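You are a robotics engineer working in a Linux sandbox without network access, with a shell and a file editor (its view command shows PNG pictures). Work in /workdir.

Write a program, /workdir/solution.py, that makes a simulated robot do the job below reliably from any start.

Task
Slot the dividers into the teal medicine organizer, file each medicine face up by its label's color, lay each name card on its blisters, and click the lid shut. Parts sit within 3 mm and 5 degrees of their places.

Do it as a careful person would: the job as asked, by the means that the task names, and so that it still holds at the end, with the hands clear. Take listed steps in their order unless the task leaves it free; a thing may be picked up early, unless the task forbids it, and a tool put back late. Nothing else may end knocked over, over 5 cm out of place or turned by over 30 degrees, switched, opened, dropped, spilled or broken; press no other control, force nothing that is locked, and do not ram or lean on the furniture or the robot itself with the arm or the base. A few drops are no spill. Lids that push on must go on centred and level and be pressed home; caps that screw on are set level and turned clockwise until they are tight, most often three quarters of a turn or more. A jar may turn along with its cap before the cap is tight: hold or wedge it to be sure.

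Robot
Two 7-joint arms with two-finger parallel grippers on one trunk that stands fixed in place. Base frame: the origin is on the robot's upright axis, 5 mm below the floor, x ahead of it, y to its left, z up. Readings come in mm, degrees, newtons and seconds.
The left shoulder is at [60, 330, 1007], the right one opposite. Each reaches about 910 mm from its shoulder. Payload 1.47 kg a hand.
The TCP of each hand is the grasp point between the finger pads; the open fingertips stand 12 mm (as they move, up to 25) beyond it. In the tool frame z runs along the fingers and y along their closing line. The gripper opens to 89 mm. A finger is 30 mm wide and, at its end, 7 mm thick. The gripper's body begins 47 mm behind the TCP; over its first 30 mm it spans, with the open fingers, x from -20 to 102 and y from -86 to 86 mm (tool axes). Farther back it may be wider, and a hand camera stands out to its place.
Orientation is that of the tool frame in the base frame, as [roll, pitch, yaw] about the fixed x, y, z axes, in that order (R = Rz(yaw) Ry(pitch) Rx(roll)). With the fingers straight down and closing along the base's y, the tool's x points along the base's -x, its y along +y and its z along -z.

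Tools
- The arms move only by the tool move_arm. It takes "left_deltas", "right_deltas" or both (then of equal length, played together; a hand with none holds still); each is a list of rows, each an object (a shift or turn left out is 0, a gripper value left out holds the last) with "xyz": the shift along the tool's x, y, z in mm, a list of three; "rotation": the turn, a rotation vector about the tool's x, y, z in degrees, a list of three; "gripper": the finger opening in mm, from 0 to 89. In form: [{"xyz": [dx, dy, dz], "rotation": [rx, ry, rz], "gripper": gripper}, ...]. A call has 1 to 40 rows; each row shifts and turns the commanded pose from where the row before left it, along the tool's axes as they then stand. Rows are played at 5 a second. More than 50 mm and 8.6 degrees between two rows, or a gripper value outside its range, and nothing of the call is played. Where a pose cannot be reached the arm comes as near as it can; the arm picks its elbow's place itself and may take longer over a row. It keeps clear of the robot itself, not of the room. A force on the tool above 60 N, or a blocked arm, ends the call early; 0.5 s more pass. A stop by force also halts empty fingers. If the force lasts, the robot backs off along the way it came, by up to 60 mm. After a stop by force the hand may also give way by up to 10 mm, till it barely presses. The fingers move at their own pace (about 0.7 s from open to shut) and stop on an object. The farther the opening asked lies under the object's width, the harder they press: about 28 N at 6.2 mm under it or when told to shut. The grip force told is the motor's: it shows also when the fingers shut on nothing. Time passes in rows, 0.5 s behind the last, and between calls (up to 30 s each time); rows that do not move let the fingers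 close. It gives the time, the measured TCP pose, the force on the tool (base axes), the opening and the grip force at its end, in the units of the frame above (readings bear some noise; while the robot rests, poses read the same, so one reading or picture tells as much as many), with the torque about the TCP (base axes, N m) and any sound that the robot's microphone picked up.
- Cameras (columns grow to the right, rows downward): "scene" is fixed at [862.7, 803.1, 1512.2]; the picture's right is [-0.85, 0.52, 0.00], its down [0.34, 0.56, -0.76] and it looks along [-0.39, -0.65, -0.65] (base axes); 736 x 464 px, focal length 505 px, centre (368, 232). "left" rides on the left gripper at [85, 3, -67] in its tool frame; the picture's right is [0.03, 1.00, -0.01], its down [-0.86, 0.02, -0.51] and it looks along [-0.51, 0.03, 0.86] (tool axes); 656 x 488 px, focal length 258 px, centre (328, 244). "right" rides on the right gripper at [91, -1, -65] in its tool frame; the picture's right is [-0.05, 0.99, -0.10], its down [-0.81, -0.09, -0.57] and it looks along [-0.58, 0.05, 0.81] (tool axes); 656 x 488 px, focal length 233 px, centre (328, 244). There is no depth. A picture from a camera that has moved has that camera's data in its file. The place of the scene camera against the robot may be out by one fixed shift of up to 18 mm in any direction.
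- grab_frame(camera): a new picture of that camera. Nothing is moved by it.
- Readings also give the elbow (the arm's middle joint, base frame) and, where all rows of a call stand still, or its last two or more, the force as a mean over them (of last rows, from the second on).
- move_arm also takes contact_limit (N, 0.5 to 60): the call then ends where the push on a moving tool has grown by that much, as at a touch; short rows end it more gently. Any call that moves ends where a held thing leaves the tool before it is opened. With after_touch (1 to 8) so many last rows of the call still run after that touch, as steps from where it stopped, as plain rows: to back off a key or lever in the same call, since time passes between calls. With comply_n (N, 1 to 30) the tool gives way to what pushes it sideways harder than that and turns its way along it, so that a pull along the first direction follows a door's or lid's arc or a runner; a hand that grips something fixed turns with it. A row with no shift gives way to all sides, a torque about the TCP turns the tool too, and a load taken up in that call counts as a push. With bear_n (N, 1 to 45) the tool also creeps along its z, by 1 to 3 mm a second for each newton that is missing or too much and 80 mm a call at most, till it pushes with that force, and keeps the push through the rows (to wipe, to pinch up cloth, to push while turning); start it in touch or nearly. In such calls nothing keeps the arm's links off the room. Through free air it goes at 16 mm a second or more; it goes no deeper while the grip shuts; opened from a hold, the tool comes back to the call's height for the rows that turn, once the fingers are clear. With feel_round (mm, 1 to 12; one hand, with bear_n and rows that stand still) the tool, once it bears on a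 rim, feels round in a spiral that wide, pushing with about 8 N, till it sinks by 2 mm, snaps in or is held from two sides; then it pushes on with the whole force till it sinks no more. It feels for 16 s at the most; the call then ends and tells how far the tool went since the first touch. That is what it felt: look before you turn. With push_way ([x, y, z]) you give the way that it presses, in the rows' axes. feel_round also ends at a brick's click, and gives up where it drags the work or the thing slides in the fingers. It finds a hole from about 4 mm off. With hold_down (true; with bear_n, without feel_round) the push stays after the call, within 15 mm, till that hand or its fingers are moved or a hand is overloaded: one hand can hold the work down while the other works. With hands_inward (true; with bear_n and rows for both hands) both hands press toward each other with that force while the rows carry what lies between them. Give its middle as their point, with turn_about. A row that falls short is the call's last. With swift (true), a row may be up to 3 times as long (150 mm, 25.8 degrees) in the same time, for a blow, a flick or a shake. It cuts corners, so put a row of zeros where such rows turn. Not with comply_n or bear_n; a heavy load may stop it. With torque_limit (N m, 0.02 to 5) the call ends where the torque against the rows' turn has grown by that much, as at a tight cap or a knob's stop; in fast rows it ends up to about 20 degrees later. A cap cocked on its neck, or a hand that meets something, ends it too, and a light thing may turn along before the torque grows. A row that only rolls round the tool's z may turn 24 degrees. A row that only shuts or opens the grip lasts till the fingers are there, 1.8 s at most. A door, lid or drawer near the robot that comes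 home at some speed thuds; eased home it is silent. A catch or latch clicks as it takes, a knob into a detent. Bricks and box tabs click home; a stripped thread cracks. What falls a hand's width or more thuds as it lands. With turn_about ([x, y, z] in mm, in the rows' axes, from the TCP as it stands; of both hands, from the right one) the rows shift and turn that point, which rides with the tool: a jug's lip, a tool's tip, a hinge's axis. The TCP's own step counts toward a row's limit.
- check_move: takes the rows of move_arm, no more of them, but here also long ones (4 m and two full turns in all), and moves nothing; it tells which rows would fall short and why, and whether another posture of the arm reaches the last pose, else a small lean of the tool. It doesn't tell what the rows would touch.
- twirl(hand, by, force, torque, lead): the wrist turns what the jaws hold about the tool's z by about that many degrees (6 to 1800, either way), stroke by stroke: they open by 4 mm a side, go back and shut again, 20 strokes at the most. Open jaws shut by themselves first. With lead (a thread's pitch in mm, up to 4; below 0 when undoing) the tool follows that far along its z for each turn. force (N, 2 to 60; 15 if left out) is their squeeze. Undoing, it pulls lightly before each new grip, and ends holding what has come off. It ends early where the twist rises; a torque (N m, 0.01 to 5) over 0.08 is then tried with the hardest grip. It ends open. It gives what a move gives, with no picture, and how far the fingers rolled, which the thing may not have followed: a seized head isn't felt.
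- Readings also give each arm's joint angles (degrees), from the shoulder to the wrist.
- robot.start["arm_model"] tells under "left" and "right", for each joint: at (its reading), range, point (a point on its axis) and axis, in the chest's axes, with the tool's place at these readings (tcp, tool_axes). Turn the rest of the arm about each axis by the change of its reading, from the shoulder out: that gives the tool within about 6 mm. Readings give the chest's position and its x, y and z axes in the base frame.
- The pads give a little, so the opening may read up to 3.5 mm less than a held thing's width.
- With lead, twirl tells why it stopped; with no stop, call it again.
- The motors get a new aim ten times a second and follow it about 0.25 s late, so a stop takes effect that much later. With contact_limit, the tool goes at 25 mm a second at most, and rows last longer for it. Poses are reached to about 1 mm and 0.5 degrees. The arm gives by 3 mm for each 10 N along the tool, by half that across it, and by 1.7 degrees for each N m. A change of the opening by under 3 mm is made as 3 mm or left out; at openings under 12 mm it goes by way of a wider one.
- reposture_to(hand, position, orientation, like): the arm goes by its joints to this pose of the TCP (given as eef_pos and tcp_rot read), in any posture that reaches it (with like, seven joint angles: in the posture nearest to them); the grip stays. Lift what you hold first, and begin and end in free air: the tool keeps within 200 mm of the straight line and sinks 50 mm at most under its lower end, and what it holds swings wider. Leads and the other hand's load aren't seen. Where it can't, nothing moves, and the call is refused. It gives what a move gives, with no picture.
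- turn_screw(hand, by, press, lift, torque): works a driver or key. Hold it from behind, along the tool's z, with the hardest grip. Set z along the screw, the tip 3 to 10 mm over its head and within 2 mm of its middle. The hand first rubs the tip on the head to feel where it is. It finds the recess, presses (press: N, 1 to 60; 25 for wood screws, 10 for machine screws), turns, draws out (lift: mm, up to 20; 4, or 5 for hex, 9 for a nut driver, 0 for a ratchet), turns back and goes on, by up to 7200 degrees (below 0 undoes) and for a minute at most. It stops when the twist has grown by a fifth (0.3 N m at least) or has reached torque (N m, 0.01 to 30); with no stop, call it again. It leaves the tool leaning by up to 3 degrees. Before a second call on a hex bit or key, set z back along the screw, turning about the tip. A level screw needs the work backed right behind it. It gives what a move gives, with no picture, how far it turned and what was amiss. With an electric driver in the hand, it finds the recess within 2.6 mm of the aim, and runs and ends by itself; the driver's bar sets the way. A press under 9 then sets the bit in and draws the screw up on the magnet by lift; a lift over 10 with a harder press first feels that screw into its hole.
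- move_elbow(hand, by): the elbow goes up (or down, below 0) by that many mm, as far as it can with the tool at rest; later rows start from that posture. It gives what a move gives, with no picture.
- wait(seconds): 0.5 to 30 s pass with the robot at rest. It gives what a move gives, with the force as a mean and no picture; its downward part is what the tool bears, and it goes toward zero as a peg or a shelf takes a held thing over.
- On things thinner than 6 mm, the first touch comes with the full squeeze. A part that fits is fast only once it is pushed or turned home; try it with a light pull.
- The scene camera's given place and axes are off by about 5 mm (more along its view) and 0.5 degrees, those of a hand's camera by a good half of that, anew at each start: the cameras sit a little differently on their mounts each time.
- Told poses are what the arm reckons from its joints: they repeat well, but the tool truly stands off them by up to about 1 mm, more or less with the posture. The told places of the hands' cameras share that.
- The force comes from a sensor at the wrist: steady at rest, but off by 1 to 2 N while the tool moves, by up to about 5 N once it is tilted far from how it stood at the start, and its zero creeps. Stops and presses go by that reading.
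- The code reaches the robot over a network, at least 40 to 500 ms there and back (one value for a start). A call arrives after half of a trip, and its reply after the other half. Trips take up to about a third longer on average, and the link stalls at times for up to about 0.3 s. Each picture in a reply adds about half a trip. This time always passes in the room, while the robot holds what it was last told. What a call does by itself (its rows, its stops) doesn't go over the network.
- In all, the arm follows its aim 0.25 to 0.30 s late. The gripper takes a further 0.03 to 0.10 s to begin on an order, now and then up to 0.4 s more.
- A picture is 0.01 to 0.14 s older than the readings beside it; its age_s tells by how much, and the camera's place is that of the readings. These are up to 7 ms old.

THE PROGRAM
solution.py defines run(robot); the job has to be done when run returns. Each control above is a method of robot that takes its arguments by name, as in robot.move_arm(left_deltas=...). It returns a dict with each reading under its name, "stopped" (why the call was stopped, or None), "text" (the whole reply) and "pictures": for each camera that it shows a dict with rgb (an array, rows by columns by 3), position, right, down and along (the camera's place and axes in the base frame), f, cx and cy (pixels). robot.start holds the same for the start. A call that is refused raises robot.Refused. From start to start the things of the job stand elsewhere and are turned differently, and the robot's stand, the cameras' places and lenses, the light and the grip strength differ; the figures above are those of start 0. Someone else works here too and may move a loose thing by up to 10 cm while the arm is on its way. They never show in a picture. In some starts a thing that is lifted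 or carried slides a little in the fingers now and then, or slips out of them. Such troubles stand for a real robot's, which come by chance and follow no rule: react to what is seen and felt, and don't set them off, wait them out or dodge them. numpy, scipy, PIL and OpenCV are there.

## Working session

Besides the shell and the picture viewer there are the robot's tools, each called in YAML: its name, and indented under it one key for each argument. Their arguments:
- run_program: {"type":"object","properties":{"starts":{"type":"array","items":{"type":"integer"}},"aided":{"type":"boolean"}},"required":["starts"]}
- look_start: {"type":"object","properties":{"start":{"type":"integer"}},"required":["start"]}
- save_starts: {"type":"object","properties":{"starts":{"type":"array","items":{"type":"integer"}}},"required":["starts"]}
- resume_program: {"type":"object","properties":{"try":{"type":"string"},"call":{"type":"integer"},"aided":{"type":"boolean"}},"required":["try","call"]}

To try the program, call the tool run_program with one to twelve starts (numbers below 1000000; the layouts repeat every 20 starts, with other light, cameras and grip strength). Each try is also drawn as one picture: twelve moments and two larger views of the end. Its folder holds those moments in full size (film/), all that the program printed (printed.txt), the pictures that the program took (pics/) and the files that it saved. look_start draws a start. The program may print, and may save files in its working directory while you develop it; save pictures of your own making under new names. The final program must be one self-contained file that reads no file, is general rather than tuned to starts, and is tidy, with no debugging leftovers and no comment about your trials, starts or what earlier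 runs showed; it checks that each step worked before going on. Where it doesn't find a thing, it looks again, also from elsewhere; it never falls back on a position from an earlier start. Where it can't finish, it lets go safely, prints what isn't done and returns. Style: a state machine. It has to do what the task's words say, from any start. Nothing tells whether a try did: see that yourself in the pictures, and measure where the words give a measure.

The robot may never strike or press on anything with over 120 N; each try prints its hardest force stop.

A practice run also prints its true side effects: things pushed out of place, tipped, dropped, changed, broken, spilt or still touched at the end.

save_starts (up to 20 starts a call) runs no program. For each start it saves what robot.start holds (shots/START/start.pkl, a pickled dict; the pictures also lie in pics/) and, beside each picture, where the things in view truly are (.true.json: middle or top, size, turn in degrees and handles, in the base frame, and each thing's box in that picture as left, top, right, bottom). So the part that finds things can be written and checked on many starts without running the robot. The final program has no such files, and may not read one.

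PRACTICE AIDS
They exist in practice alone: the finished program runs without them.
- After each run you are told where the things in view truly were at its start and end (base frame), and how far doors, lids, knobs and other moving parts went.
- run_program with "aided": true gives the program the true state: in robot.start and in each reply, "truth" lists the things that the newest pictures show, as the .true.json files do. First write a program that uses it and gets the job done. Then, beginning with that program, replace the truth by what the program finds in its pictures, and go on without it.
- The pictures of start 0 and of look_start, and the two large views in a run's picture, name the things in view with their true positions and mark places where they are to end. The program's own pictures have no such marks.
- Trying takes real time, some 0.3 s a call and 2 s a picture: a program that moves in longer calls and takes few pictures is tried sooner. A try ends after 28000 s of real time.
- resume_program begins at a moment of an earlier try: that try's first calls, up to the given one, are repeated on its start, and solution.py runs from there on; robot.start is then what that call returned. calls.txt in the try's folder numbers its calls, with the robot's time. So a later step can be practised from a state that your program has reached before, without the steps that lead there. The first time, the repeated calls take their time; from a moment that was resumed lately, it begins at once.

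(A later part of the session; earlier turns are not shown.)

run_program:
  starts: [305,306,307,308,309,310]
  aided: true

```text
start 305: the program ran to its end; ended at 5 s after 1 calls; force stops 0; side effects: none; picture: runs/016_start305/film.png
truly, at the start (base frame, mm): teal medicine organizer middle [508.0, 175.0, 842.0], turned -82.0 degrees; white divider middle [478.0, -54.0, 844.0], turned 94.0 degrees; white divider middle [480.0, -86.0, 844.0], turned 94.0 degrees; white divider middle [482.0, -118.0, 844.0], turned 94.0 degrees; white divider middle [484.0, -149.0, 844.0], turned 94.0 degrees; cold and cough carton middle [438.0, 459.0, 833.0], turned -49.0 degrees; antacid tub middle [533.0, 367.0, 837.0], turned 176.0 degrees; lip gel pot middle [372.0, 505.0, 833.0], turned -2.0 degrees; blue blister bundle middle [403.0, 330.0, 832.0], turned -157.0 degrees; cramp relief card middle [624.0, -126.0, 837.0], turned -95.0 degrees; green blister bundle middle [378.0, 404.0, 832.0], turned -145.0 degrees; gas relief card middle [638.0, 28.0, 837.0], turned -95.0 degrees; pink blister bundle middle [561.0, 585.0, 832.0], turned 152.0 degrees; allergy relief card middle [631.0, -49.0, 837.0], turned -95.0 degrees; divider holder middle [481.0, -102.0, 829.0], turned -86.0 degrees; card rest middle [631.0, -49.0, 829.0], turned -95.0 degrees
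truly, at the end (base frame, mm): teal medicine organizer middle [508.0, 175.0, 842.0], turned -82.0 degrees; white divider middle [478.0, -54.0, 844.0], turned 94.0 degrees; white divider middle [480.0, -86.0, 844.0], turned 94.0 degrees; white divider middle [482.0, -118.0, 844.0], turned 94.0 degrees; white divider middle [484.0, -149.0, 844.0], turned 94.0 degrees; cold and cough carton middle [438.0, 459.0, 833.0], turned -49.0 degrees; antacid tub middle [533.0, 367.0, 837.0], turned 176.0 degrees; lip gel pot middle [372.0, 505.0, 833.0], turned -2.0 degrees; blue blister bundle middle [403.0, 330.0, 832.0], turned -157.0 degrees; cramp relief card middle [624.0, -126.0, 837.0], turned -95.0 degrees; green blister bundle middle [378.0, 404.0, 832.0], turned -145.0 degrees; gas relief card middle [638.0, 28.0, 837.0], turned -95.0 degrees; pink blister bundle middle [561.0, 585.0, 832.0], turned 152.0 degrees; allergy relief card middle [631.0, -49.0, 837.0], turned -95.0 degrees; teal medicine organizer lid middle [627.0, 192.0, 933.0], turned to 122.0 degrees (shut 0.0, open 122.0)
truly, parts that move: teal medicine organizer lid turns from 0 (shut) to 122 (open) degrees: 122 at the start, 122 to 122 on the way, 122 at the end
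1 follow(path, opening, **options)):
                            ~~~~~~~~~~~~~~~^^^^^^^^^^^^^^^^^^^^^^^^^^
  File "solution.py", line 1963, in follow
    r=f(path,*x,**k); L.w('      err',np.round((inv(path[-1])@a.pose)[:3,3],1),np.round(spin_of(inv(path[-1])@a.pose),1)); return r
  File "solution.py", line 391, in follow
    return self.play(rows + [{"xyz": [0, 0, 0]}] * rest, **options)
           ~~~~~~~~~^^^^^^^^^^^^^^^^^^^^^^^^^^^^^^^^^^^^^^^^^^^^^^^
  File "solution.py", line 375, in play
    if self.reply["stopped"]:
       ^^^^^^^^^^
AttributeError: 'Arm' object has no attribute 'reply'

start 306: the program ran to its end; ended at 5 s after 1 calls; force stops 0; side effects: none; picture: runs/016_start306/film.png
truly, at the start (base frame, mm): teal medicine organizer middle [554.0, 30.0, 843.0], turned -100.0 degrees; white divider middle [487.0, -170.0, 845.0], turned 88.0 degrees; white divider middle [486.0, -202.0, 845.0], turned 88.0 degrees; white divider middle [485.0, -234.0, 845.0], turned 88.0 degrees; white divider middle [484.0, -266.0, 845.0], turned 88.0 degrees; cold and cough carton middle [572.0, 197.0, 834.0], turned 70.0 degrees; antacid tub middle [713.0, 251.0, 838.0], turned 80.0 degrees; lip gel pot middle [650.0, 194.0, 834.0], turned 10.0 degrees; blue blister bundle middle [529.0, 330.0, 833.0], turned -127.0 degrees; cramp relief card middle [574.0, -330.0, 838.0], turned -103.0 degrees; green blister bundle middle [633.0, 415.0, 833.0], turned -158.0 degrees; gas relief card middle [608.0, -181.0, 838.0], turned -103.0 degrees; pink blister bundle middle [648.0, 275.0, 833.0], turned -34.0 degrees; allergy relief card middle [591.0, -256.0, 838.0], turned -103.0 degrees; divider holder middle [486.0, -218.0, 830.0], turned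 -92.0 degrees; teal medicine organizer lid middle [673.0, 9.0, 933.0], turned to 122.0 degrees (shut 0.0, open 122.0)
truly, at the end (base frame, mm): teal medicine organizer middle [554.0, 30.0, 843.0], turned -100.0 degrees; white divider middle [487.0, -170.0, 845.0], turned 88.0 degrees; white divider middle [486.0, -202.0, 845.0], turned 88.0 degrees; white divider middle [485.0, -234.0, 845.0], turned 88.0 degrees; white divider middle [484.0, -266.0, 845.0], turned 88.0 degrees; cold and cough carton middle [572.0, 197.0, 834.0], turned 70.0 degrees; antacid tub middle [713.0, 251.0, 838.0], turned 80.0 degrees; lip gel pot middle [650.0, 194.0, 834.0], turned 10.0 degrees; blue blister bundle middle [529.0, 330.0, 833.0], turned -127.0 degrees; cramp relief card middle [574.0, -330.0, 838.0], turned -103.0 degrees; green blister bundle middle [633.0, 415.0, 833.0], turned -158.0 degrees; gas relief card middle [608.0, -181.0, 838.0], turned -103.0 degrees; pink blister bundle middle [648.0, 275.0, 833.0], turned -34.0 degrees; allergy relief card middle [591.0, -256.0, 838.0], turned -103.0 degrees; divider holder middle [486.0, -218.0, 830.0], turned -92.0 degrees; card rest middle [591.0, -256.0, 830.0], turned -103.0 degrees
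truly, parts that move: teal medicine organizer lid turns from 0 (shut) to 122 (open) degrees: 122 at the start, 122 to 122 on the way, 122 at the end
1 follow(path, opening, **options)):
                            ~~~~~~~~~~~~~~~^^^^^^^^^^^^^^^^^^^^^^^^^^
  File "solution.py", line 1963, in follow
    r=f(path,*x,**k); L.w('      err',np.round((inv(path[-1])@a.pose)[:3,3],1),np.round(spin_of(inv(path[-1])@a.pose),1)); return r
  File "solution.py", line 391, in follow
    return self.play(rows + [{"xyz": [0, 0, 0]}] * rest, **options)
           ~~~~~~~~~^^^^^^^^^^^^^^^^^^^^^^^^^^^^^^^^^^^^^^^^^^^^^^^
  File "solution.py", line 375, in play
    if self.reply["stopped"]:
       ^^^^^^^^^^
AttributeError: 'Arm' object has no attribute 'reply'

start 307: the program ran to its end; ended at 5 s after 1 calls; force stops 0; side effects: none; picture: runs/016_start307/film.png
truly, at the start (base frame, mm): teal medicine organizer middle [371.0, -79.0, 840.0], turned -99.0 degrees; white divider middle [308.0, -257.0, 837.0], turned 99.0 degrees; white divider middle [331.0, -307.0, 842.0], turned 98.0 degrees; white divider middle [335.0, -338.0, 842.0], turned 98.0 degrees; white divider middle [340.0, -370.0, 842.0], turned 98.0 degrees; cold and cough carton middle [470.0, 172.0, 831.0], turned 124.0 degrees; antacid tub middle [522.0, 263.0, 835.0], turned 34.0 degrees; lip gel pot middle [463.0, 70.0, 831.0], turned -166.0 degrees; blue blister bundle middle [395.0, 158.0, 830.0], turned 138.0 degrees; cramp relief card middle [438.0, -450.0, 835.0], turned -99.0 degrees; green blister bundle middle [394.0, 255.0, 830.0], turned -25.0 degrees; gas relief card middle [465.0, -281.0, 835.0], turned -99.0 degrees; pink blister bundle middle [360.0, 97.0, 830.0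], turned -54.0 degrees; allergy relief card middle [451.0, -366.0, 835.0], turned -99.0 degrees; card rest middle [451.0, -366.0, 827.0], turned -99.0 degrees; print key middle [560.0, -336.0, 864.0], slid to -0.0 (shut 0.0, open 2.0)
truly, at the end (base frame, mm): teal medicine organizer middle [371.0, -79.0, 840.0], turned -99.0 degrees; white divider middle [308.0, -257.0, 837.0], turned 99.0 degrees; white divider middle [331.0, -307.0, 842.0], turned 98.0 degrees; white divider middle [335.0, -338.0, 842.0], turned 98.0 degrees; white divider middle [340.0, -370.0, 842.0], turned 98.0 degrees; cold and cough carton middle [470.0, 172.0, 831.0], turned 124.0 degrees; antacid tub middle [522.0, 263.0, 835.0], turned 34.0 degrees; lip gel pot middle [463.0, 70.0, 831.0], turned -166.0 degrees; blue blister bundle middle [395.0, 158.0, 830.0], turned 138.0 degrees; cramp relief card middle [438.0, -450.0, 835.0], turned -99.0 degrees; green blister bundle middle [394.0, 255.0, 830.0], turned -25.0 degrees; gas relief card middle [465.0, -281.0, 835.0], turned -99.0 degrees; pink blister bundle middle [360.0, 97.0, 830.0], turned -54.0 degrees; allergy relief card middle [451.0, -366.0, 835.0], turned -99.0 degrees; digital thermometer middle [486.0, -514.0, 825.0], turned -99.0 degrees; teal medicine organizer lid middle [491.0, -97.0, 931.0], turned to 122.0 degrees (shut 0.0, open 122.0)
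truly, parts that move: print key slides from 0 (shut) to 2 (open) mm: -0 at the start, -0 to -0 on the way, -0 at the end; teal medicine organizer lid turns from 0 (shut) to 122 (open) degrees: 122 at the start, 122 to 122 on the way, 122 at the end
1 follow(path, opening, **options)):
                            ~~~~~~~~~~~~~~~^^^^^^^^^^^^^^^^^^^^^^^^^^
  File "solution.py", line 1963, in follow
    r=f(path,*x,**k); L.w('      err',np.round((inv(path[-1])@a.pose)[:3,3],1),np.round(spin_of(inv(path[-1])@a.pose),1)); return r
  File "solution.py", line 391, in follow
    return self.play(rows + [{"xyz": [0, 0, 0]}] * rest, **options)
           ~~~~~~~~~^^^^^^^^^^^^^^^^^^^^^^^^^^^^^^^^^^^^^^^^^^^^^^^
  File "solution.py", line 375, in play
    if self.reply["stopped"]:
       ^^^^^^^^^^
AttributeError: 'Arm' object has no attribute 'reply'

start 308: the program ran to its end; ended at 5 s after 1 calls; force stops 0; side effects: none; picture: runs/016_start308/film.png
truly, at the start (base frame, mm): teal medicine organizer middle [475.0, 32.0, 845.0], turned -87.0 degrees; white divider middle [402.0, -124.0, 847.0], turned 95.0 degrees; white divider middle [405.0, -155.0, 847.0], turned 95.0 degrees; white divider middle [407.0, -187.0, 847.0], turned 95.0 degrees; white divider middle [404.0, -237.0, 842.0], turned 94.0 degrees; cold and cough carton middle [444.0, 213.0, 836.0], turned -169.0 degrees; antacid tub middle [374.0, 282.0, 840.0], turned 11.0 degrees; lip gel pot middle [530.0, 372.0, 836.0], turned 127.0 degrees; blue blister bundle middle [470.0, 322.0, 834.0], turned -76.0 degrees; cramp relief card middle [555.0, -295.0, 839.0], turned -85.0 degrees; green blister bundle middle [547.0, 205.0, 834.0], turned 146.0 degrees; gas relief card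 middle [539.0, -124.0, 839.0], turned -85.0 degrees; pink blister bundle middle [397.0, 386.0, 834.0], turned 164.0 degrees; allergy relief card middle [547.0, -209.0, 839.0], turned -85.0 degrees; divider holder middle [406.0, -171.0, 831.0], turned -85.0 degrees; teal medicine organizer lid middle [595.0, 37.0, 935.0], turned to 122.0 degrees (shut 0.0, open 122.0)
truly, at the end (base frame, mm): teal medicine organizer middle [475.0, 32.0, 845.0], turned -87.0 degrees; white divider middle [402.0, -124.0, 847.0], turned 95.0 degrees; white divider middle [405.0, -155.0, 847.0], turned 95.0 degrees; white divider middle [407.0, -187.0, 847.0], turned 95.0 degrees; white divider middle [404.0, -237.0, 842.0], turned 94.0 degrees; cold and cough carton middle [444.0, 213.0, 836.0], turned -169.0 degrees; antacid tub middle [374.0, 282.0, 840.0], turned 11.0 degrees; lip gel pot middle [530.0, 372.0, 836.0], turned 127.0 degrees; blue blister bundle middle [470.0, 322.0, 834.0], turned -76.0 degrees; cramp relief card middle [555.0, -295.0, 839.0], turned -85.0 degrees; green blister bundle middle [547.0, 205.0, 834.0], turned 146.0 degrees; gas relief card middle [539.0, -124.0, 839.0], turned -85.0 degrees; pink blister bundle middle [397.0, 386.0, 834.0], turned 164.0 degrees; allergy relief card middle [547.0, -209.0, 839.0], turned -85.0 degrees; teal medicine organizer lid middle [595.0, 37.0, 935.0], turned to 122.0 degrees (shut 0.0, open 122.0); scale tare button middle [625.0, 199.0, 843.0], slid to -0.0 (shut 0.0, open 2.0)
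truly, parts that move: teal medicine organizer lid turns from 0 (shut) to 122 (open) degrees: 122 at the start, 122 to 122 on the way, 122 at the end; scale tare button slides from 0 (shut) to 2 (open) mm: -0 at the start, -0 to -0 on the way, -0 at the end
1 follow(path, opening, **options)):
                            ~~~~~~~~~~~~~~~^^^^^^^^^^^^^^^^^^^^^^^^^^
  File "solution.py", line 1963, in follow
    r=f(path,*x,**k); L.w('      err',np.round((inv(path[-1])@a.pose)[:3,3],1),np.round(spin_of(inv(path[-1])@a.pose),1)); return r
  File "solution.py", line 391, in follow
    return self.play(rows + [{"xyz": [0, 0, 0]}] * rest, **options)
           ~~~~~~~~~^^^^^^^^^^^^^^^^^^^^^^^^^^^^^^^^^^^^^^^^^^^^^^^
  File "solution.py", line 375, in play
    if self.reply["stopped"]:
       ^^^^^^^^^^
AttributeError: 'Arm' object has no attribute 'reply'

start 309: the program ran to its end; ended at 5 s after 1 calls; force stops 0; side effects: none; picture: runs/016_start309/film.png
truly, at the start (base frame, mm): teal medicine organizer middle [430.0, -10.0, 844.0], turned -87.0 degrees; white divider middle [384.0, -173.0, 846.0], turned 98.0 degrees; white divider middle [389.0, -205.0, 846.0], turned 98.0 degrees; white divider middle [393.0, -236.0, 846.0], turned 98.0 degrees; white divider middle [398.0, -268.0, 846.0], turned 98.0 degrees; cold and cough carton middle [477.0, 166.0, 835.0], turned -10.0 degrees; antacid tub middle [376.0, 195.0, 839.0], turned -144.0 degrees; lip gel pot middle [362.0, 307.0, 835.0], turned -78.0 degrees; blue blister bundle middle [551.0, 355.0, 834.0], turned 73.0 degrees; cramp relief card middle [529.0, -345.0, 838.0], turned -85.0 degrees; green blister bundle middle [376.0, 373.0, 834.0], turned -109.0 degrees; gas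 relief card middle [516.0, -192.0, 838.0], turned -85.0 degrees; pink blister bundle middle [474.0, 242.0, 834.0], turned 90.0 degrees; allergy relief card middle [523.0, -268.0, 838.0], turned -85.0 degrees; divider holder middle [391.0, -221.0, 831.0], turned -82.0 degrees; teal medicine organizer lid middle [551.0, -5.0, 934.0], turned to 122.0 degrees (shut 0.0, open 122.0)
truly, at the end (base frame, mm): teal medicine organizer middle [430.0, -10.0, 844.0], turned -87.0 degrees; white divider middle [384.0, -173.0, 846.0], turned 98.0 degrees; white divider middle [389.0, -205.0, 846.0], turned 98.0 degrees; white divider middle [393.0, -236.0, 846.0], turned 98.0 degrees; white divider middle [398.0, -268.0, 846.0], turned 98.0 degrees; cold and cough carton middle [477.0, 166.0, 835.0], turned -10.0 degrees; antacid tub middle [376.0, 195.0, 839.0], turned -144.0 degrees; lip gel pot middle [362.0, 307.0, 835.0], turned -78.0 degrees; blue blister bundle middle [551.0, 355.0, 834.0], turned 73.0 degrees; cramp relief card middle [529.0, -345.0, 838.0], turned -85.0 degrees; green blister bundle middle [376.0, 373.0, 834.0], turned -109.0 degrees; gas relief card middle [516.0, -192.0, 838.0], turned -85.0 degrees; pink blister bundle middle [474.0, 242.0, 834.0], turned 90.0 degrees; allergy relief card middle [523.0, -268.0, 838.0], turned -85.0 degrees; teal medicine organizer lid middle [551.0, -5.0, 934.0], turned to 122.0 degrees (shut 0.0, open 122.0); softgel blister middle [604.0, -606.0, 827.0], turned -33.0 degrees
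truly, parts that move: teal medicine organizer lid turns from 0 (shut) to 122 (open) degrees: 122 at the start, 122 to 122 on the way, 122 at the end
1 follow(path, opening, **options)):
                            ~~~~~~~~~~~~~~~^^^^^^^^^^^^^^^^^^^^^^^^^^
  File "solution.py", line 1963, in follow
    r=f(path,*x,**k); L.w('      err',np.round((inv(path[-1])@a.pose)[:3,3],1),np.round(spin_of(inv(path[-1])@a.pose),1)); return r
  File "solution.py", line 391, in follow
    return self.play(rows + [{"xyz": [0, 0, 0]}] * rest, **options)
           ~~~~~~~~~^^^^^^^^^^^^^^^^^^^^^^^^^^^^^^^^^^^^^^^^^^^^^^^
  File "solution.py", line 375, in play
    if self.reply["stopped"]:
       ^^^^^^^^^^
AttributeError: 'Arm' object has no attribute 'reply'

start 310: the program ran to its end; ended at 5 s after 1 calls; force stops 0; side effects: none; picture: runs/016_start310/film.png
truly, at the start (base frame, mm): teal medicine organizer middle [436.0, 85.0, 848.0], turned -88.0 degrees; white divider middle [428.0, -101.0, 850.0], turned 65.0 degrees; white divider middle [414.0, -130.0, 850.0], turned 65.0 degrees; white divider middle [400.0, -159.0, 850.0], turned 65.0 degrees; white divider middle [370.0, -207.0, 845.0], turned 61.0 degrees; cold and cough carton middle [557.0, 486.0, 839.0], turned 23.0 degrees; antacid tub middle [436.0, 496.0, 843.0], turned 159.0 degrees; lip gel pot middle [576.0, 247.0, 839.0], turned 157.0 degrees; blue blister bundle middle [440.0, 331.0, 837.0], turned 102.0 degrees; cramp relief card middle [514.0, -281.0, 842.0], turned -86.0 degrees; green blister bundle middle [510.0, 272.0, 837.0], turned -130.0 degrees; gas relief card middle [501.0, -109.0, 842.0], turned -86.0 degrees; pink blister bundle middle [475.0, 448.0, 837.0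], turned -117.0 degrees; allergy relief card middle [508.0, -195.0, 842.0], turned -86.0 degrees; teal medicine organizer lid middle [557.0, 89.0, 938.0], turned to 122.0 degrees (shut 0.0, open 122.0); divider holder middle [407.0, -145.0, 834.0], turned -115.0 degrees
truly, at the end (base frame, mm): teal medicine organizer middle [436.0, 85.0, 848.0], turned -88.0 degrees; white divider middle [428.0, -101.0, 850.0], turned 65.0 degrees; white divider middle [414.0, -130.0, 850.0], turned 65.0 degrees; white divider middle [400.0, -159.0, 850.0], turned 65.0 degrees; white divider middle [370.0, -207.0, 845.0], turned 61.0 degrees; cold and cough carton middle [557.0, 486.0, 839.0], turned 23.0 degrees; antacid tub middle [436.0, 496.0, 843.0], turned 159.0 degrees; lip gel pot middle [576.0, 247.0, 839.0], turned 157.0 degrees; blue blister bundle middle [440.0, 331.0, 837.0], turned 102.0 degrees; cramp relief card middle [514.0, -281.0, 842.0], turned -86.0 degrees; green blister bundle middle [510.0, 272.0, 837.0], turned -130.0 degrees; gas relief card middle [501.0, -109.0, 842.0], turned -86.0 degrees; pink blister bundle middle [475.0, 448.0, 837.0], turned -117.0 degrees; allergy relief card middle [508.0, -195.0, 842.0], turned -86.0 degrees; teal medicine organizer lid middle [557.0, 89.0, 938.0], turned to 122.0 degrees (shut 0.0, open 122.0); softgel blister middle [509.0, -517.0, 831.0], turned -89.0 degrees
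truly, parts that move: teal medicine organizer lid turns from 0 (shut) to 122 (open) degrees: 122 at the start, 122 to 122 on the way, 122 at the end
1 follow(path, opening, **options)):
                            ~~~~~~~~~~~~~~~^^^^^^^^^^^^^^^^^^^^^^^^^^
  File "solution.py", line 1963, in follow
    r=f(path,*x,**k); L.w('      err',np.round((inv(path[-1])@a.pose)[:3,3],1),np.round(spin_of(inv(path[-1])@a.pose),1)); return r
  File "solution.py", line 391, in follow
    return self.play(rows + [{"xyz": [0, 0, 0]}] * rest, **options)
           ~~~~~~~~~^^^^^^^^^^^^^^^^^^^^^^^^^^^^^^^^^^^^^^^^^^^^^^^
  File "solution.py", line 375, in play
    if self.reply["stopped"]:
       ^^^^^^^^^^
AttributeError: 'Arm' object has no attribute 'reply'
```

```bash
cd /workdir && grep -n "\.reply" dev/src/*.py dev/*.py; cat dev/src/c_arm.py
```

```text
dev/src/c_arm.py:92:            if self.reply["stopped"]:
dev/src/c_arm.py:94:        return self.reply["stopped"]
dev/x_pinch.py:8:        r=a.reply; s=''
dev/x_pinch.py:32:    go(R,a); rep('present',R,a,True); print(R.reply['right_joint angles'])
dev/x_pinch.py:34:    L.follow([b],step=5,contact_limit=4); rep('B at',L,b,True); print(L.reply['left_joint angles'])
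dev/x_press.py:13:            st=arm.play([{'xyz':[0,0,.5]}]*3); r=arm.reply
# --------------------------------------------------------------------------
# The arms
# --------------------------------------------------------------------------

SLIPPED = "left the tool"   # in the reason for a stop


class Setback(Exception):
    """A step did not work; the job goes on from what is then seen."""


class Arm:
    """One arm with its gripper. Every move starts from the measured pose."""

    UPPER, FORE, HAND, OFFSET = 297.7, 351.2, 247.0, 76.0
    REACH = 644.0       # of the wrist from the shoulder
    DEAD_ZONE = 12.0    # of the last joint, to either side of the camera facing the shoulder

    def __init__(self, robot, name):
        self.robot, self.name = robot, name
        self.side = 1 if name == "left" else -1
        self.shoulder = np.add(robot.start["chest position"],
                               robot.start["arm_model"][name]["point"][0])
        self.clicks = 0
        self.read(robot.start)

    def read(self, reply):
        self.pose = shift(*reply[self.name + "_eef_pos"])
        self.pose[:3, :3] = Rotation.from_euler(
            "xyz", reply[self.name + "_tcp_rot"], degrees=True).as_matrix()
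        self.opening = reply[self.name + "_opening"]
        self.squeeze = reply[self.name + "_gripper_force"]
        self.joints = reply[self.name + "_joint angles"]
        self.support = reply[self.name + "_force"][2]
        self.clicks += "click" in reply.get("text", "")

    def posture(self, pose):
        """With the elbow up: the wrist's distance, and the last joint's turn from 0 to 360."""
        along = pose[:3, 2]
        flange = pose[:3, 3] - self.HAND * along - self.shoulder
        forearm = unit(flange * (1, 1, 0))
        for _ in range(3):
            outward = unit(forearm - (forearm @ along) * along)
            wrist = flange - self.OFFSET * outward
            reach = norm(wrist)
            bend = (reach ** 2 + self.FORE ** 2 - self.UPPER ** 2) / (2 * reach * self.FORE)
            slope = np.arcsin(wrist[2] / reach) - np.arccos(min(bend, 1)) - np.radians(12.75)
            forearm = np.cos(slope) * unit(wrist * (1, 1, 0)) + (0, 0, np.sin(slope))
        x, y, _ = -outward @ pose[:3, :3]
        return reach, self.side * np.degrees(np.arctan2(y, x)) % 360

    def strain(self, pose):
        """A cost that grows toward the arm's limits and is infinite beyond them."""
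        reach, twist = self.posture(pose)
        margin = min(twist, 360 - twist)
        if not 165 < reach < self.REACH or margin < self.DEAD_ZONE:
            return np.inf
        return (max(0, reach - 615) / 8) ** 2 + (max(0, 215 - reach) / 15) ** 2 \
            + (max(0, 30 - margin) / 5) ** 2

    def azimuth(self, point):
        return np.degrees(np.arctan2(point[1] - self.shoulder[1], point[0] - self.shoulder[0]))

    def pose_at(self, stance):
        """A stance is the tool's point, its twist against the shoulder and its lean."""
        yaw = self.azimuth(stance) + self.side * stance[3]
        return shift(*stance[:3]) @ spin((*stance[4:], 0)) @ turn("z", yaw) @ DOWN

    def stance_of(self, pose, twist=None):
        axis = np.cross((0, 0, -1), pose[:3, 2])
        lean = unit(axis) * np.degrees(np.arctan2(norm(axis), -pose[2, 2]))
        twist = self.posture(pose)[1] if twist is None else twist
        yaw = heading(spin(-lean) @ pose @ DOWN)
        twist += wrap(self.side * (yaw - self.azimuth(pose[:3, 3])) - twist)
        return np.array([*pose[:3, 3], twist, *lean[:2]])

    @property
    def stance(self):
        return self.stance_of(self.pose, self.joints[6] + 180)

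    @property
    def winding(self):
        """How far the joints have strayed from the plain posture with the elbow up."""
        swing = self.joints[0] + self.side * self.azimuth(self.pose[:3, 3])
        return max(abs(swing), abs(self.joints[2]), abs(self.joints[4]))

    def play(self, rows, **options):
        """Plays rows; tells why they were stopped, if they were."""
        for first in range(0, len(rows), 40):
            self.read(self.robot.move_arm(**{self.name + "_deltas": rows[first:first + 40]},
                                          **options))
            if self.reply["stopped"]:
                break
        return self.reply["stopped"]

    def follow(self, path, opening=None, step=48.0, rest=0, **options):
        rows, here = [], self.pose
        for pose in path:
            way, rotation = pose[:3, 3] - here[:3, 3], spin_of(inv(here) @ pose)
            count = int(max(norm(way) / step, norm(rotation) / 8.4)) + 1
            for i in range(count):
                axes = (here @ spin(rotation * i / count))[:3, :3]
                rows.append({"xyz": (way @ axes / count).tolist(),
                             "rotation": (rotation / count).tolist()})
            here = pose
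        if opening is not None:
            rows[0]["gripper"] = float(opening)
        return self.play(rows + [{"xyz": [0, 0, 0]}] * rest, **options)

    def feel(self, path, limit, step=5.0, opening=None):
        """Follows a path slowly, till the tool is stopped near its end or twice at one place."""
        for attempt in range(5):
            before = self.pose
            stopped = self.follow(path, opening, step, contact_limit=limit)
            rest = apart(self.pose, path[-1])
            if (not stopped or SLIPPED in stopped or rest < 4
                    or (attempt and apart(before, self.pose) < 2.5)):
                break
            path = [pose for pose in path if apart(pose, path[-1]) < rest]
            step = min(step, 2.5)
        return stopped

    def unwind(self, pose):
        """Goes to a pose by the joints, if it can, into the plain posture with the elbow up."""
        angles = Rotation.from_matrix(pose[:3, :3]).as_euler("xyz", degrees=True)
        like = -self.side * self.azimuth(pose[:3, 3]), -35, 0, 125, 0, 90, self.posture(pose)[1] - 180
        with contextlib.suppress(self.robot.Refused):
            self.read(self.robot.reposture_to(hand=self.name, position=pose[:3, 3].tolist(),
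                                              orientation=angles.tolist(), like=list(map(float, like))))

    def push(self, distance):
        """Creeps along the tool's axis, whatever it meets."""
        count = int(abs(distance)) + 1
        return self.play([{"xyz": [0, 0, float(distance / count)]}] * count + [{"xyz": [0, 0, 0]}])

    def grip(self, *openings):
        self.play([{"gripper": float(opening)} for opening in openings] + [{"xyz": [0, 0, 0]}])

    def pinches(self, width):
        """Whether the fingers press on something of that width."""
        return self.squeeze >= 1 and abs(self.opening - width) < min(3, 0.6 * width)
```

```bash
cd /workdir && cat dev/src/h_job.py
```

```text
# --------------------------------------------------------------------------
# The job, as a state machine
# --------------------------------------------------------------------------

class State(enum.Enum):
    """Each value names the method of Job that does the step and gives the next state."""
    LOCATE = "locate"
    SURVEY = "survey"
    SEARCH = "search"
    CHOOSE = "choose"
    DRAG = "drag"
    APPROACH = "approach"
    GRASP = "grasp"
    HAND_OVER = "hand_over"
    CARRY = "carry"
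    PLACE = "place"
    CHECK = "check"
    SWING_LID = "swing_lid"
    LATCH = "latch"
    LET_GO = "let_go"
    RETIRE = "retire"
    END = "end"


# Rounds of looking: x, and y to the arm's side, in the organizer's frame; distance; twist.
TOURS = (((20, 0, 150, 45), (-40, 260, 180, 40), (20, 330, 180, 80),
          (80, 330, 180, 160), (130, 190, 180, 160), (-30, 60, 150, 120)),
         ((0, 30, 150, 80), (-40, 200, 180, 60), (130, 260, 180, 40),
          (20, 330, 180, 120), (90, 190, 180, 160), (-20, 90, 150, 150)),
         ((-20, -20, 150, 110), (-90, 150, 190, 40), (0, 420, 220, 60),
          (120, 330, 200, 120), (-100, 330, 180, 140), (20, 70, 150, 50)))

# Where a divider is tried about its slot, along it and across it.
NUDGES = (0, 0), (0, 0), (2.5, 0), (-2.5, 0), (0, 1.5), (0, -1.5), (5, 0), (-5, 0)


class Job:
    MAX_TRIES = 12      # for one errand
    MAX_LID_TRIES = 10
    MAX_SETBACKS = 25

    def __init__(self, robot):
        self.robot = robot
        self.arms = [Arm(robot, "left"), Arm(robot, "right")]
        self.eyes = {arm: Eye(robot, arm) for arm in self.arms}
        self.tours = {arm: itertools.cycle(TOURS) for arm in self.arms}
        self.scene = Scene()
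        self.arm = self.arms[0]     # the one at work
        self.errand = self.thing = self.plan = None
        self.held = None            # the grip that holds the thing
        self.latched = False
        self.setbacks = self.lid_tries = self.misses = 0

    def run(self):
        state = State.LOCATE
        while state is not State.END:
            try:
                state = getattr(self, state.value)()
            except (Setback, self.robot.Refused) as setback:
                print(f"{state.value}: {setback}")
                self.setbacks += 1
                given_up = self.setbacks > self.MAX_SETBACKS + 2
                state = (State.END if state is State.RETIRE
                         else State.RETIRE if given_up else State.LET_GO)
        undone = [str(e) for e in self.scene.errands if not e.done] + ["lid"] * (not self.latched)
        if not self.scene.errands:
            print("Nothing is done: the organizer and its labels were not made out.")
        elif undone:
            print("Not done: " + ", ".join(undone))
        else:
            print("The organizer is filled and shut.")

    # ---- moving

    def heed(self, stopped):
        if stopped and SLIPPED in stopped:
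            self.held = None
            raise Setback(f"the {self.errand} slipped out of the fingers")
        return stopped

    def move(self, path, opening=None, **options):
        """A move that nothing should stop."""
        if stopped := self.heed(self.arm.follow(path, opening, **options)):
            raise Setback(stopped)

    def feel(self, path, limit, step=5.0):
        """A slow move; tells whether a touch ended it."""
        return bool(self.heed(self.arm.feel(path, limit, step)))

    def route(self, target, opening=None):
        arm = self.arm
        movers = [*gripper_blocks(arm.opening)]
        if opening is not None:
            movers += [*gripper_blocks(opening)]
        if self.held and self.held.arm is arm:
            movers.append(inv(self.held.hold) @ self.thing.kind.block)
        hands = [a.pose @ gripper_blocks(a.opening) for a in self.arms if a is not arm]
        obstacles = np.concatenate([self.scene.obstacles(but=self.held and self.thing), *hands])
        return plan_route(arm, target, np.array(movers), self.scene, obstacles)

    def travel(self, target, opening=None):
        """Takes the working hand through free air to the target."""
        self.move(self.route(target, opening), opening, rest=1)
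        if apart(self.arm.pose, target) > 10:
            raise Setback(f"the {self.arm.name} hand fell short")

    def park(self, arm):
        """Takes a hand out of the way, and there straightens an arm that has wound itself up."""
        self.arm, height = arm, self.scene.counter + 260
        target = arm.pose_at(np.array([*arm.shoulder[:2] + (240, 210 * arm.side), height,
                                       np.clip(arm.stance[3], 60, 300), 0, 0]))
        if apart(arm.pose, target) > 30:
            self.move(self.route(target), rest=1)
        if arm.winding > 20 and arm.pose[2, 3] > height - 35:
            arm.unwind(target)

    def use(self, arm):
        """Sets an arm to work, with the other one parked."""
        for other in sorted(self.arms, key=lambda other: other is not self.arm):
            if other is not arm or (arm.winding > 55 and not self.held):
                self.park(other)
        self.arm = arm

    def withdraw(self):
        if self.arm.pose[2, 3] < self.scene.counter + 230:
            self.arm.feel([backed_off(self.arm.pose, 3), backed_off(self.arm.pose)], 12)

    # ---- looking

    def look(self):
        view = self.eyes[self.arm].look()
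        if self.held:
            load = view.tool @ inv(self.held.hold) @ swollen(self.thing.kind.block, 2)
            return view.behind([load])
        return view

    def track_organizer(self, view):
        """Takes the organizer's pose from a view, if that shows it plainly."""
        fit = fit_organizer([view], self.scene)
        plain = fit.share > 0.5 and fit.count > 80
        if plain:
            self.scene.box = fit.pose
        return plain

    def aside(self, tool):
        """A clear pose near a tool's pose from which a second picture tells more."""
        obstacles, gripper = self.scene.obstacles(), gripper_blocks(60)
        offsets = [(x, y, 25) for x in (-45, 0) for y in (-50, 50)] + [(0, 0, 50)]
        poses = [shift(*moved(turn("z", heading(tool)), offset)) @ tool for offset in offsets]
        return min(poses, key=lambda pose: (
            self.arm.strain(pose) + crowding(clearance(pose @ gripper, obstacles), 15)
            - apart(pose, tool) / 5 + apart(pose, self.arm.pose) / 100))

    def vantage(self, arm, point, distance, twist):
        """A pose whose fingers point at the point, leaning no more than the reach asks for."""
        obstacles, gripper = self.scene.obstacles(), gripper_blocks(89)
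        axis = turn("z", arm.azimuth(point) - 90)[:2, 0]
        for lean, extra in itertools.product(range(0, 50, 5), (0, 40, 80)):
            pose = backed_off(arm.pose_at(np.array([*point, twist, *axis * lean])), distance + extra)
            if arm.strain(pose) < 4 and clearance(pose @ gripper, obstacles) > 15:
                return pose
        return None

    def tour(self, arm):
        """Pictures of the organizer and of the counter on an arm's side of it."""
        self.use(arm)
        views = []
        for x, y, distance, twist in next(self.tours[arm]):
            pose = self.vantage(arm, moved(self.scene.box, (x, y * arm.side, 0)), distance, twist)
            if pose is not None:
                self.travel(pose, 89)
                views.append(self.look())
                if len(views) == 1:
                    self.track_organizer(views[0])
        if not views:
            raise Setback(f"the {arm.name} hand cannot get over the work")
        return views

    def take_stock(self, views, fallen=False):
        """Notes the lid's angle and the things that are still to be filed; tells if all are seen."""
        scene = self.scene
        scene.lid = lid_angle(views, scene.box)
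        views = [view.behind(scene.box @ ORGANIZER) for view in views]
        scene.things = scene.loose(HOLDER)
        wanted = collections.Counter((e.kind, e.colour) for e in scene.errands if not e.done)
        for (kind, colour), count in wanted.items():
            filed = [e for e in scene.errands if e.done and e.kind is kind]
            loose = [thing for thing in find_things(views, kind, colour, scene)
                     if all(scene.offset(thing.pose, e)[0] > 10 for e in filed)][:count]
            if fallen and kind is DIVIDER:
                loose = with_fallen(views, loose, scene)[:count]
            scene.things += loose
            wanted[kind, colour] -= len(loose)
        if holder := find_holder(views, scene):
            scene.things = [thing for thing in scene.things if thing.kind is not HOLDER] + [holder]
        return not wanted.total()

    def accept(self, thing, errand):
        """Ticks an errand off if its thing was set down by hand and sits in its place."""
        distance, angle = self.scene.offset(thing.pose, errand)
        allowance = 1 + 0.15 * max(0, errand.placings - 1)
        if (errand.set_down and errand.wants(thing)
                and distance < 2.5 * allowance and angle < 4.2 * allowance):
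            errand.done = True
            self.scene.things.remove(thing)
            if distance > 3 or angle > 5:
                print(f"The {errand} stays {distance:.1f} mm and {angle:.0f} degrees off its place.")
        return errand.done

    # ---- gripping

    def reach_in(self, grip, tool):
        """Brings the open fingers round the thing; beside a flat one they feel for the ground."""
        arm = grip.arm
        growth = fingertip(grip.width) - fingertip(arm.opening)
        touched = (self.feel([backed_off(tool, STANDOFF - 15), backed_off(tool, 8)], 4)
                   or self.feel([backed_off(tool, -(6 + growth) * grip.flat)], 3, 2 if grip.flat else 4))
        if touched and (inv(tool) @ arm.pose)[2, 3] < -3:
            self.scene.shunned.append(tool)
            raise Setback(f"the hand met something on its way to the {self.errand}")
        if grip.flat:
            arm.push(-growth - 0.4)

    def shut_on(self, grip):
        """Shuts the fingers on the thing, on a delicate one by small steps."""
        arm, kind, width = grip.arm, self.thing.kind, grip.width
        if kind.gentle:
            for opening in np.arange(width - 0.55, width - 2.5, -0.2):
                arm.grip(opening + 4, opening)
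                if arm.squeeze >= kind.gentle:
                    break
        else:
            arm.grip(max(0, width - 2))
        if not arm.pinches(width):
            arm.grip(grip.opening)
            self.scene.shunned.append(arm.pose)
            raise Setback(f"the fingers missed the {self.errand}")

    def take(self, grip, pose):
        """Takes the thing, which is at that pose, with a grip."""
        tool = pose @ grip.hold
        self.reach_in(grip, tool)
        self.shut_on(grip)
        error = (inv(tool) @ grip.arm.pose)[:3, 3]
        self.held = replace(grip, hold=grip.hold @ shift(error[0], 0, error[2] * (not grip.flat)))
        self.errand.set_down, self.misses = False, 0

    def open_hand(self):
        self.arm.grip(release_opening(self.held.width))
        self.held = None

    def put_back(self):
        """Sets the thing down where it was taken; should that fail, next time under the hand."""
        grip, thing = self.held, self.thing
        tool = thing.pose @ grip.hold
        thing.pose = raised(grip.arm.pose, tool[2, 3] - grip.arm.pose[2, 3]) @ inv(grip.hold)
        self.use(grip.arm)
        if norm((tool - grip.arm.pose)[:2, 3]) > 5:
            self.travel(backed_off(tool))
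        self.feel([tool], 4)
        self.open_hand()

    def seated_tool(self):
        """The tool's pose with the thing in its seat."""
        nudge = shift(*NUDGES[self.misses * (self.thing.kind is DIVIDER)])
        return self.scene.box @ nudge @ self.plan.seat @ self.held.hold

    def try_again(self):
        self.misses += 1
        if self.misses >= (len(NUDGES) if self.thing.kind is DIVIDER else 4):
            raise Setback(f"the {self.errand} does not go down to its seat")
        return State.CARRY

    # ---- states: finding the things

    def locate(self):
        """Finds the organizer roughly, moving the hands only at their height."""
        views = [eye.first for eye in self.eyes.values()]
        stations = itertools.product(((330, -150), (380, 60), (260, -250)), self.arms)
        while (fit := max(map(find_organizer, views), key=lambda fit: fit.count)).pose is None:
            (ahead, outward), self.arm = next(stations, ((0, 0), self.arm))
            if not ahead:
                return State.END
            stance, arm = self.arm.stance, self.arm
            station = np.array([*arm.shoulder[:2] + (ahead, outward * arm.side), *stance[2:]])
            arm.follow([arm.pose_at(s) for s in np.linspace(stance, station, 8)[1:]], rest=1)
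            views = [self.look()]
            arm.follow([arm.pose_at(s) for s in np.linspace(station, stance, 8)[1:]])
        self.scene.box = fit.pose
        return State.SURVEY

    def survey(self):
        """Tunes both cameras, reads the labels and finds the things."""
        scene, views = self.scene, []
        for arm, eye in self.eyes.items():
            own = self.tour(arm)
            if not eye.find_mount(own):
                raise Setback(f"the {arm.name} camera does not make out its fingers")
            box = find_organizer(own[0]).pose
            if box is None:
                raise Setback(f"the {arm.name} camera does not make out the organizer")
            eye.balance(own[0], box)
            scene.box, scene.labels = box, read_labels(own[0], box) or scene.labels
            self.track_organizer(own[0])
            views += own
        if not scene.labels:
            raise Setback("the labels cannot be read")
        scene.errands = list_errands(scene.labels)
        return State.CHOOSE if self.take_stock(views) else State.SEARCH

    def search(self):
        """Looks round, from ever more places, till all things are seen that are still loose."""
        views = []
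        for _ in TOURS:
            for arm in sorted(self.arms, key=lambda arm: arm is not self.arm):
                views += self.tour(arm)
            if self.take_stock(views, fallen=True):
                break
        return State.CHOOSE

    def choose(self):
        """Picks the next errand of the stage in hand; what lies astray in the organizer is first."""
        scene = self.scene
        for errand in scene.errands:
            any(errand.done or self.accept(thing, errand) for thing in list(scene.things))
        pending = [e for e in scene.errands if not e.done]
        waiting = [e for e in pending if e.stage == pending[0].stage and e.tries < self.MAX_TRIES]
        if not waiting:
            return State.RETIRE if pending else State.SWING_LID
        pairs = [(errand, thing) for errand in waiting[:1 if waiting[0].kind is DIVIDER else None]
                 for thing in scene.things if errand.wants(thing)]
        pairs = [pair for pair in pairs if scene.contains(pair[1].pose)] or pairs
        options = [(plan, errand, thing) for errand, thing in pairs
                   if (plan := plan_errand(self.arms, thing, errand, scene))]
        if options:
            self.plan, self.errand, self.thing = min(options, key=lambda option: (
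                not scene.astray(option[2]),
                option[0].cost + 20 * (option[0].grips[0].arm is not self.arm)))
            self.errand.tries += 1
            return State.APPROACH
        waiting[0].tries += 3
        for self.errand, self.thing in pairs:
            if self.thing.fallen:
                return State.DRAG
        print(f"choose: no {waiting[0]} is seen where a hand can take it")
        return State.SEARCH

    # ---- states: filing one thing

    def drag(self):
        """Slides a fallen thing with the fingertips to where they can get round it."""
        arm, (start, end) = plan_drag(self.arms, self.thing, self.scene)
        self.use(arm)
        self.travel(raised(start), 0)
        if self.feel([raised(start, 40), raised(start, -8)], 3, step=3):
            self.move([raised(end, arm.pose[2, 3] - end[2, 3])], step=3, bear_n=4)
        self.move([raised(arm.pose)], step=15)
        return State.SEARCH

    def approach(self):
        """Measures the thing from beside its standoff and from there."""
        grip, thing, scene = self.plan.grips[0], self.thing, self.scene
        self.use(grip.arm)
        expected, views = thing.pose, []
        standoff = backed_off(expected @ grip.hold)
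        for pose in self.aside(standoff), standoff:
            self.travel(pose, grip.opening)
            views.append(self.look().behind(scene.obstacles(but=thing, lid=False)))
        fit = (settle_fallen(views, thing.kind, thing.colour, expected, scene) if thing.fallen
               else measure(views, thing, scene))
        if not fit:
            print(f"approach: the {self.errand} is not where it was")
            return State.SEARCH
        thing.pose = fit.pose
        if (self.accept(thing, self.errand)
                or apart(fit.pose, expected) > 7 or askew(fit.pose, expected) > 10):
            return State.CHOOSE
        return State.GRASP

    def grasp(self):
        self.take(self.plan.grips[0], self.thing.pose)
        self.move([backed_off(self.arm.pose, distance) for distance in (5, 15, STANDOFF)], step=25)
        if not self.thing.kind.gentle and not self.arm.pinches(self.held.width):
            self.heed(SLIPPED)
        return State.HAND_OVER if self.plan.meetings else State.CARRY

    def hand_over(self):
        """Passes the thing to the other hand, which takes it from another side."""
        giver, taker, thing, plan = self.held, self.plan.grips[1], self.thing, self.plan
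        self.travel(plan.meetings[0] @ giver.hold)
        pose, self.arm = giver.arm.pose @ inv(giver.hold), taker.arm
        self.travel(backed_off(pose @ taker.hold), taker.opening)
        self.take(taker, pose)
        thing.pose = thing.pose @ giver.hold @ inv(taker.hold)      # should it have to be put back
        plan.grips, plan.meetings, self.arm = plan.grips[1:], plan.meetings[1:], giver.arm
        self.arm.grip(giver.opening)
        self.move([backed_off(self.arm.pose)], step=12)
        self.use(taker.arm)
        return State.HAND_OVER if plan.meetings else State.CARRY

    def carry(self):
        """Brings the thing over its seat, and sees from there where the organizer now stands."""
        self.travel(raised(self.seated_tool()))
        if not self.track_organizer(self.look()):
            self.travel(raised(self.seated_tool(), 2 * STANDOFF))
            if not self.track_organizer(self.look()):
                raise Setback("the organizer is not where it was")
        if apart(raised(self.seated_tool()), self.arm.pose) < 7:
            return State.PLACE
        return self.try_again()

    def place(self):
        """Lowers the thing, and lets go if it is down and the organizer has stayed put."""
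        arm, scene, tool = self.arm, self.scene, self.seated_tool()
        self.move([raised(tool, 50)], step=10)
        self.feel([raised(tool, 45), tool], 7 if self.thing.kind is DIVIDER else 4)
        fit = refine([self.look()], organizer_model(scene), scene.box)
        short = arm.pose[2, 3] - tool[2, 3]
        if short > 10 or fit.share < 0.3 or apart(fit.pose, scene.box) > 5:
            self.move([raised(arm.pose, STANDOFF - short)], step=10)
            return self.try_again()
        self.open_hand()
        self.errand.set_down = True
        self.errand.placings += 1
        self.move([raised(arm.pose, height) for height in (4, 12, 26, STANDOFF)], rest=1)
        return State.CHECK

    def check(self):
        """Measures how the thing sits; one that is off its place is taken up again."""
        scene, thing, view = self.scene, self.thing, self.look()
        self.track_organizer(view)
        seat = scene.box @ level(*self.errand.seat[:3, 3], heading(self.plan.seat))
        fit = fit_thing([view.behind(scene.box @ scene.contents())], thing.kind, thing.colour,
                        [seat], span=5, sweep=5)
        if fit.share < 0.4:
            print(f"check: the {self.errand} is not seen in its place")
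            return State.SEARCH
        thing.pose = fit.pose
        if not self.accept(thing, self.errand):
            print(f"check: the {self.errand} is off its place")
        return State.CHOOSE

    # ---- states: the lid, and the end

    def swing_lid(self):
        """Takes the lid's edge loosely between the fingers and leads it down."""
        scene = self.scene
        self.lid_tries += 1
        arm, poses = plan_swing(self.arms, scene)
        self.use(arm)
        self.travel(poses[0], 80)
        self.track_organizer(self.look())
        arm, poses = plan_swing([arm], scene)
        self.travel(poses[0])
        for opening, path in ((80, poses[1:3]), (24, poses[3:4]), (24, poses[4:])):
            if arm.feel(path, 6, opening=opening):
                raise Setback("the lid does not swing freely")
        self.move([backed_off(arm.pose, 45)], step=6)
        scene.lid = 3
        return State.LATCH

    def over_lid(self, x, height):
        """The pose with the shut fingertips so high over the middle line of the shut lid."""
        arm, point = self.arm, self.scene.box @ shift(x, 0, LID_TOP + fingertip(0) + height)
        return min((point @ turn("z", yaw) @ DOWN for yaw in (-90, 90)),
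                   key=lambda pose: abs(arm.posture(pose)[1] - arm.stance[3]))

    def feel_lid(self):
        """How far the lid stands above its shut height; None if it is not over the organizer."""
        self.travel(self.over_lid(-55, 25))
        if self.feel([self.over_lid(-55, -9)], 3, step=2):
            return self.arm.pose[2, 3] - self.over_lid(-55, 0)[2, 3]
        return None

    def press_lid(self, gape):
        """Presses over the catch, a little harder each time, till it clicks."""
        arm = self.arm
        self.move([self.over_lid(x, gape + 4) for x in (-55, -69)], step=10)
        idle, clicks = arm.support, arm.clicks
        for _ in range(20):
            if arm.push(2.5) or arm.clicks > clicks or arm.support - idle > 52:
                break
        arm.push(-0.6 * max(arm.support - idle, 5))
        self.move([self.over_lid(-69, 20)], step=10)

    def latch(self):
        """Feels that the lid is down, presses it home, and feels that it stays there."""
        scene, arm = self.scene, self.arm
        self.lid_tries += 1
        self.use(arm)
        self.travel(self.over_lid(-60, 80), 0)
        scene.lid = 3
        self.track_organizer(self.look())
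        gape = ajar = self.feel_lid()
        if ajar is not None and (1.5 if arm.clicks else -5) < ajar < 12:
            self.press_lid(ajar)
            gape = self.feel_lid()
        self.move([self.over_lid(-55, 30), self.over_lid(-60, 80)], rest=1)
        if gape is None:
            scene.lid = 100
            print("latch: the lid is not down")
            return State.SEARCH if self.lid_tries < self.MAX_LID_TRIES else State.RETIRE
        pressed = scene.box
        self.track_organizer(self.look())
        if gape > max(3.2, ajar - 4.5) or apart(pressed, scene.box) > 15:
            raise Setback("the lid has not clicked shut")
        self.latched = True
        return State.RETIRE

    def let_go(self):
        """After a setback: puts a held thing back and draws the hand away."""
        if self.held:
            if self.arm is not self.held.arm:
                self.withdraw()
            self.put_back()
        self.withdraw()
        if self.setbacks > self.MAX_SETBACKS or self.lid_tries >= self.MAX_LID_TRIES:
            return State.RETIRE
        if self.lid_tries:
            return State.LATCH
        return State.SEARCH if self.scene.errands else State.SURVEY

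    def retire(self):
        for arm in sorted(self.arms, key=lambda arm: arm is not self.arm):
            self.park(arm)
        return State.END


def run(robot):
    Job(robot).run()
```

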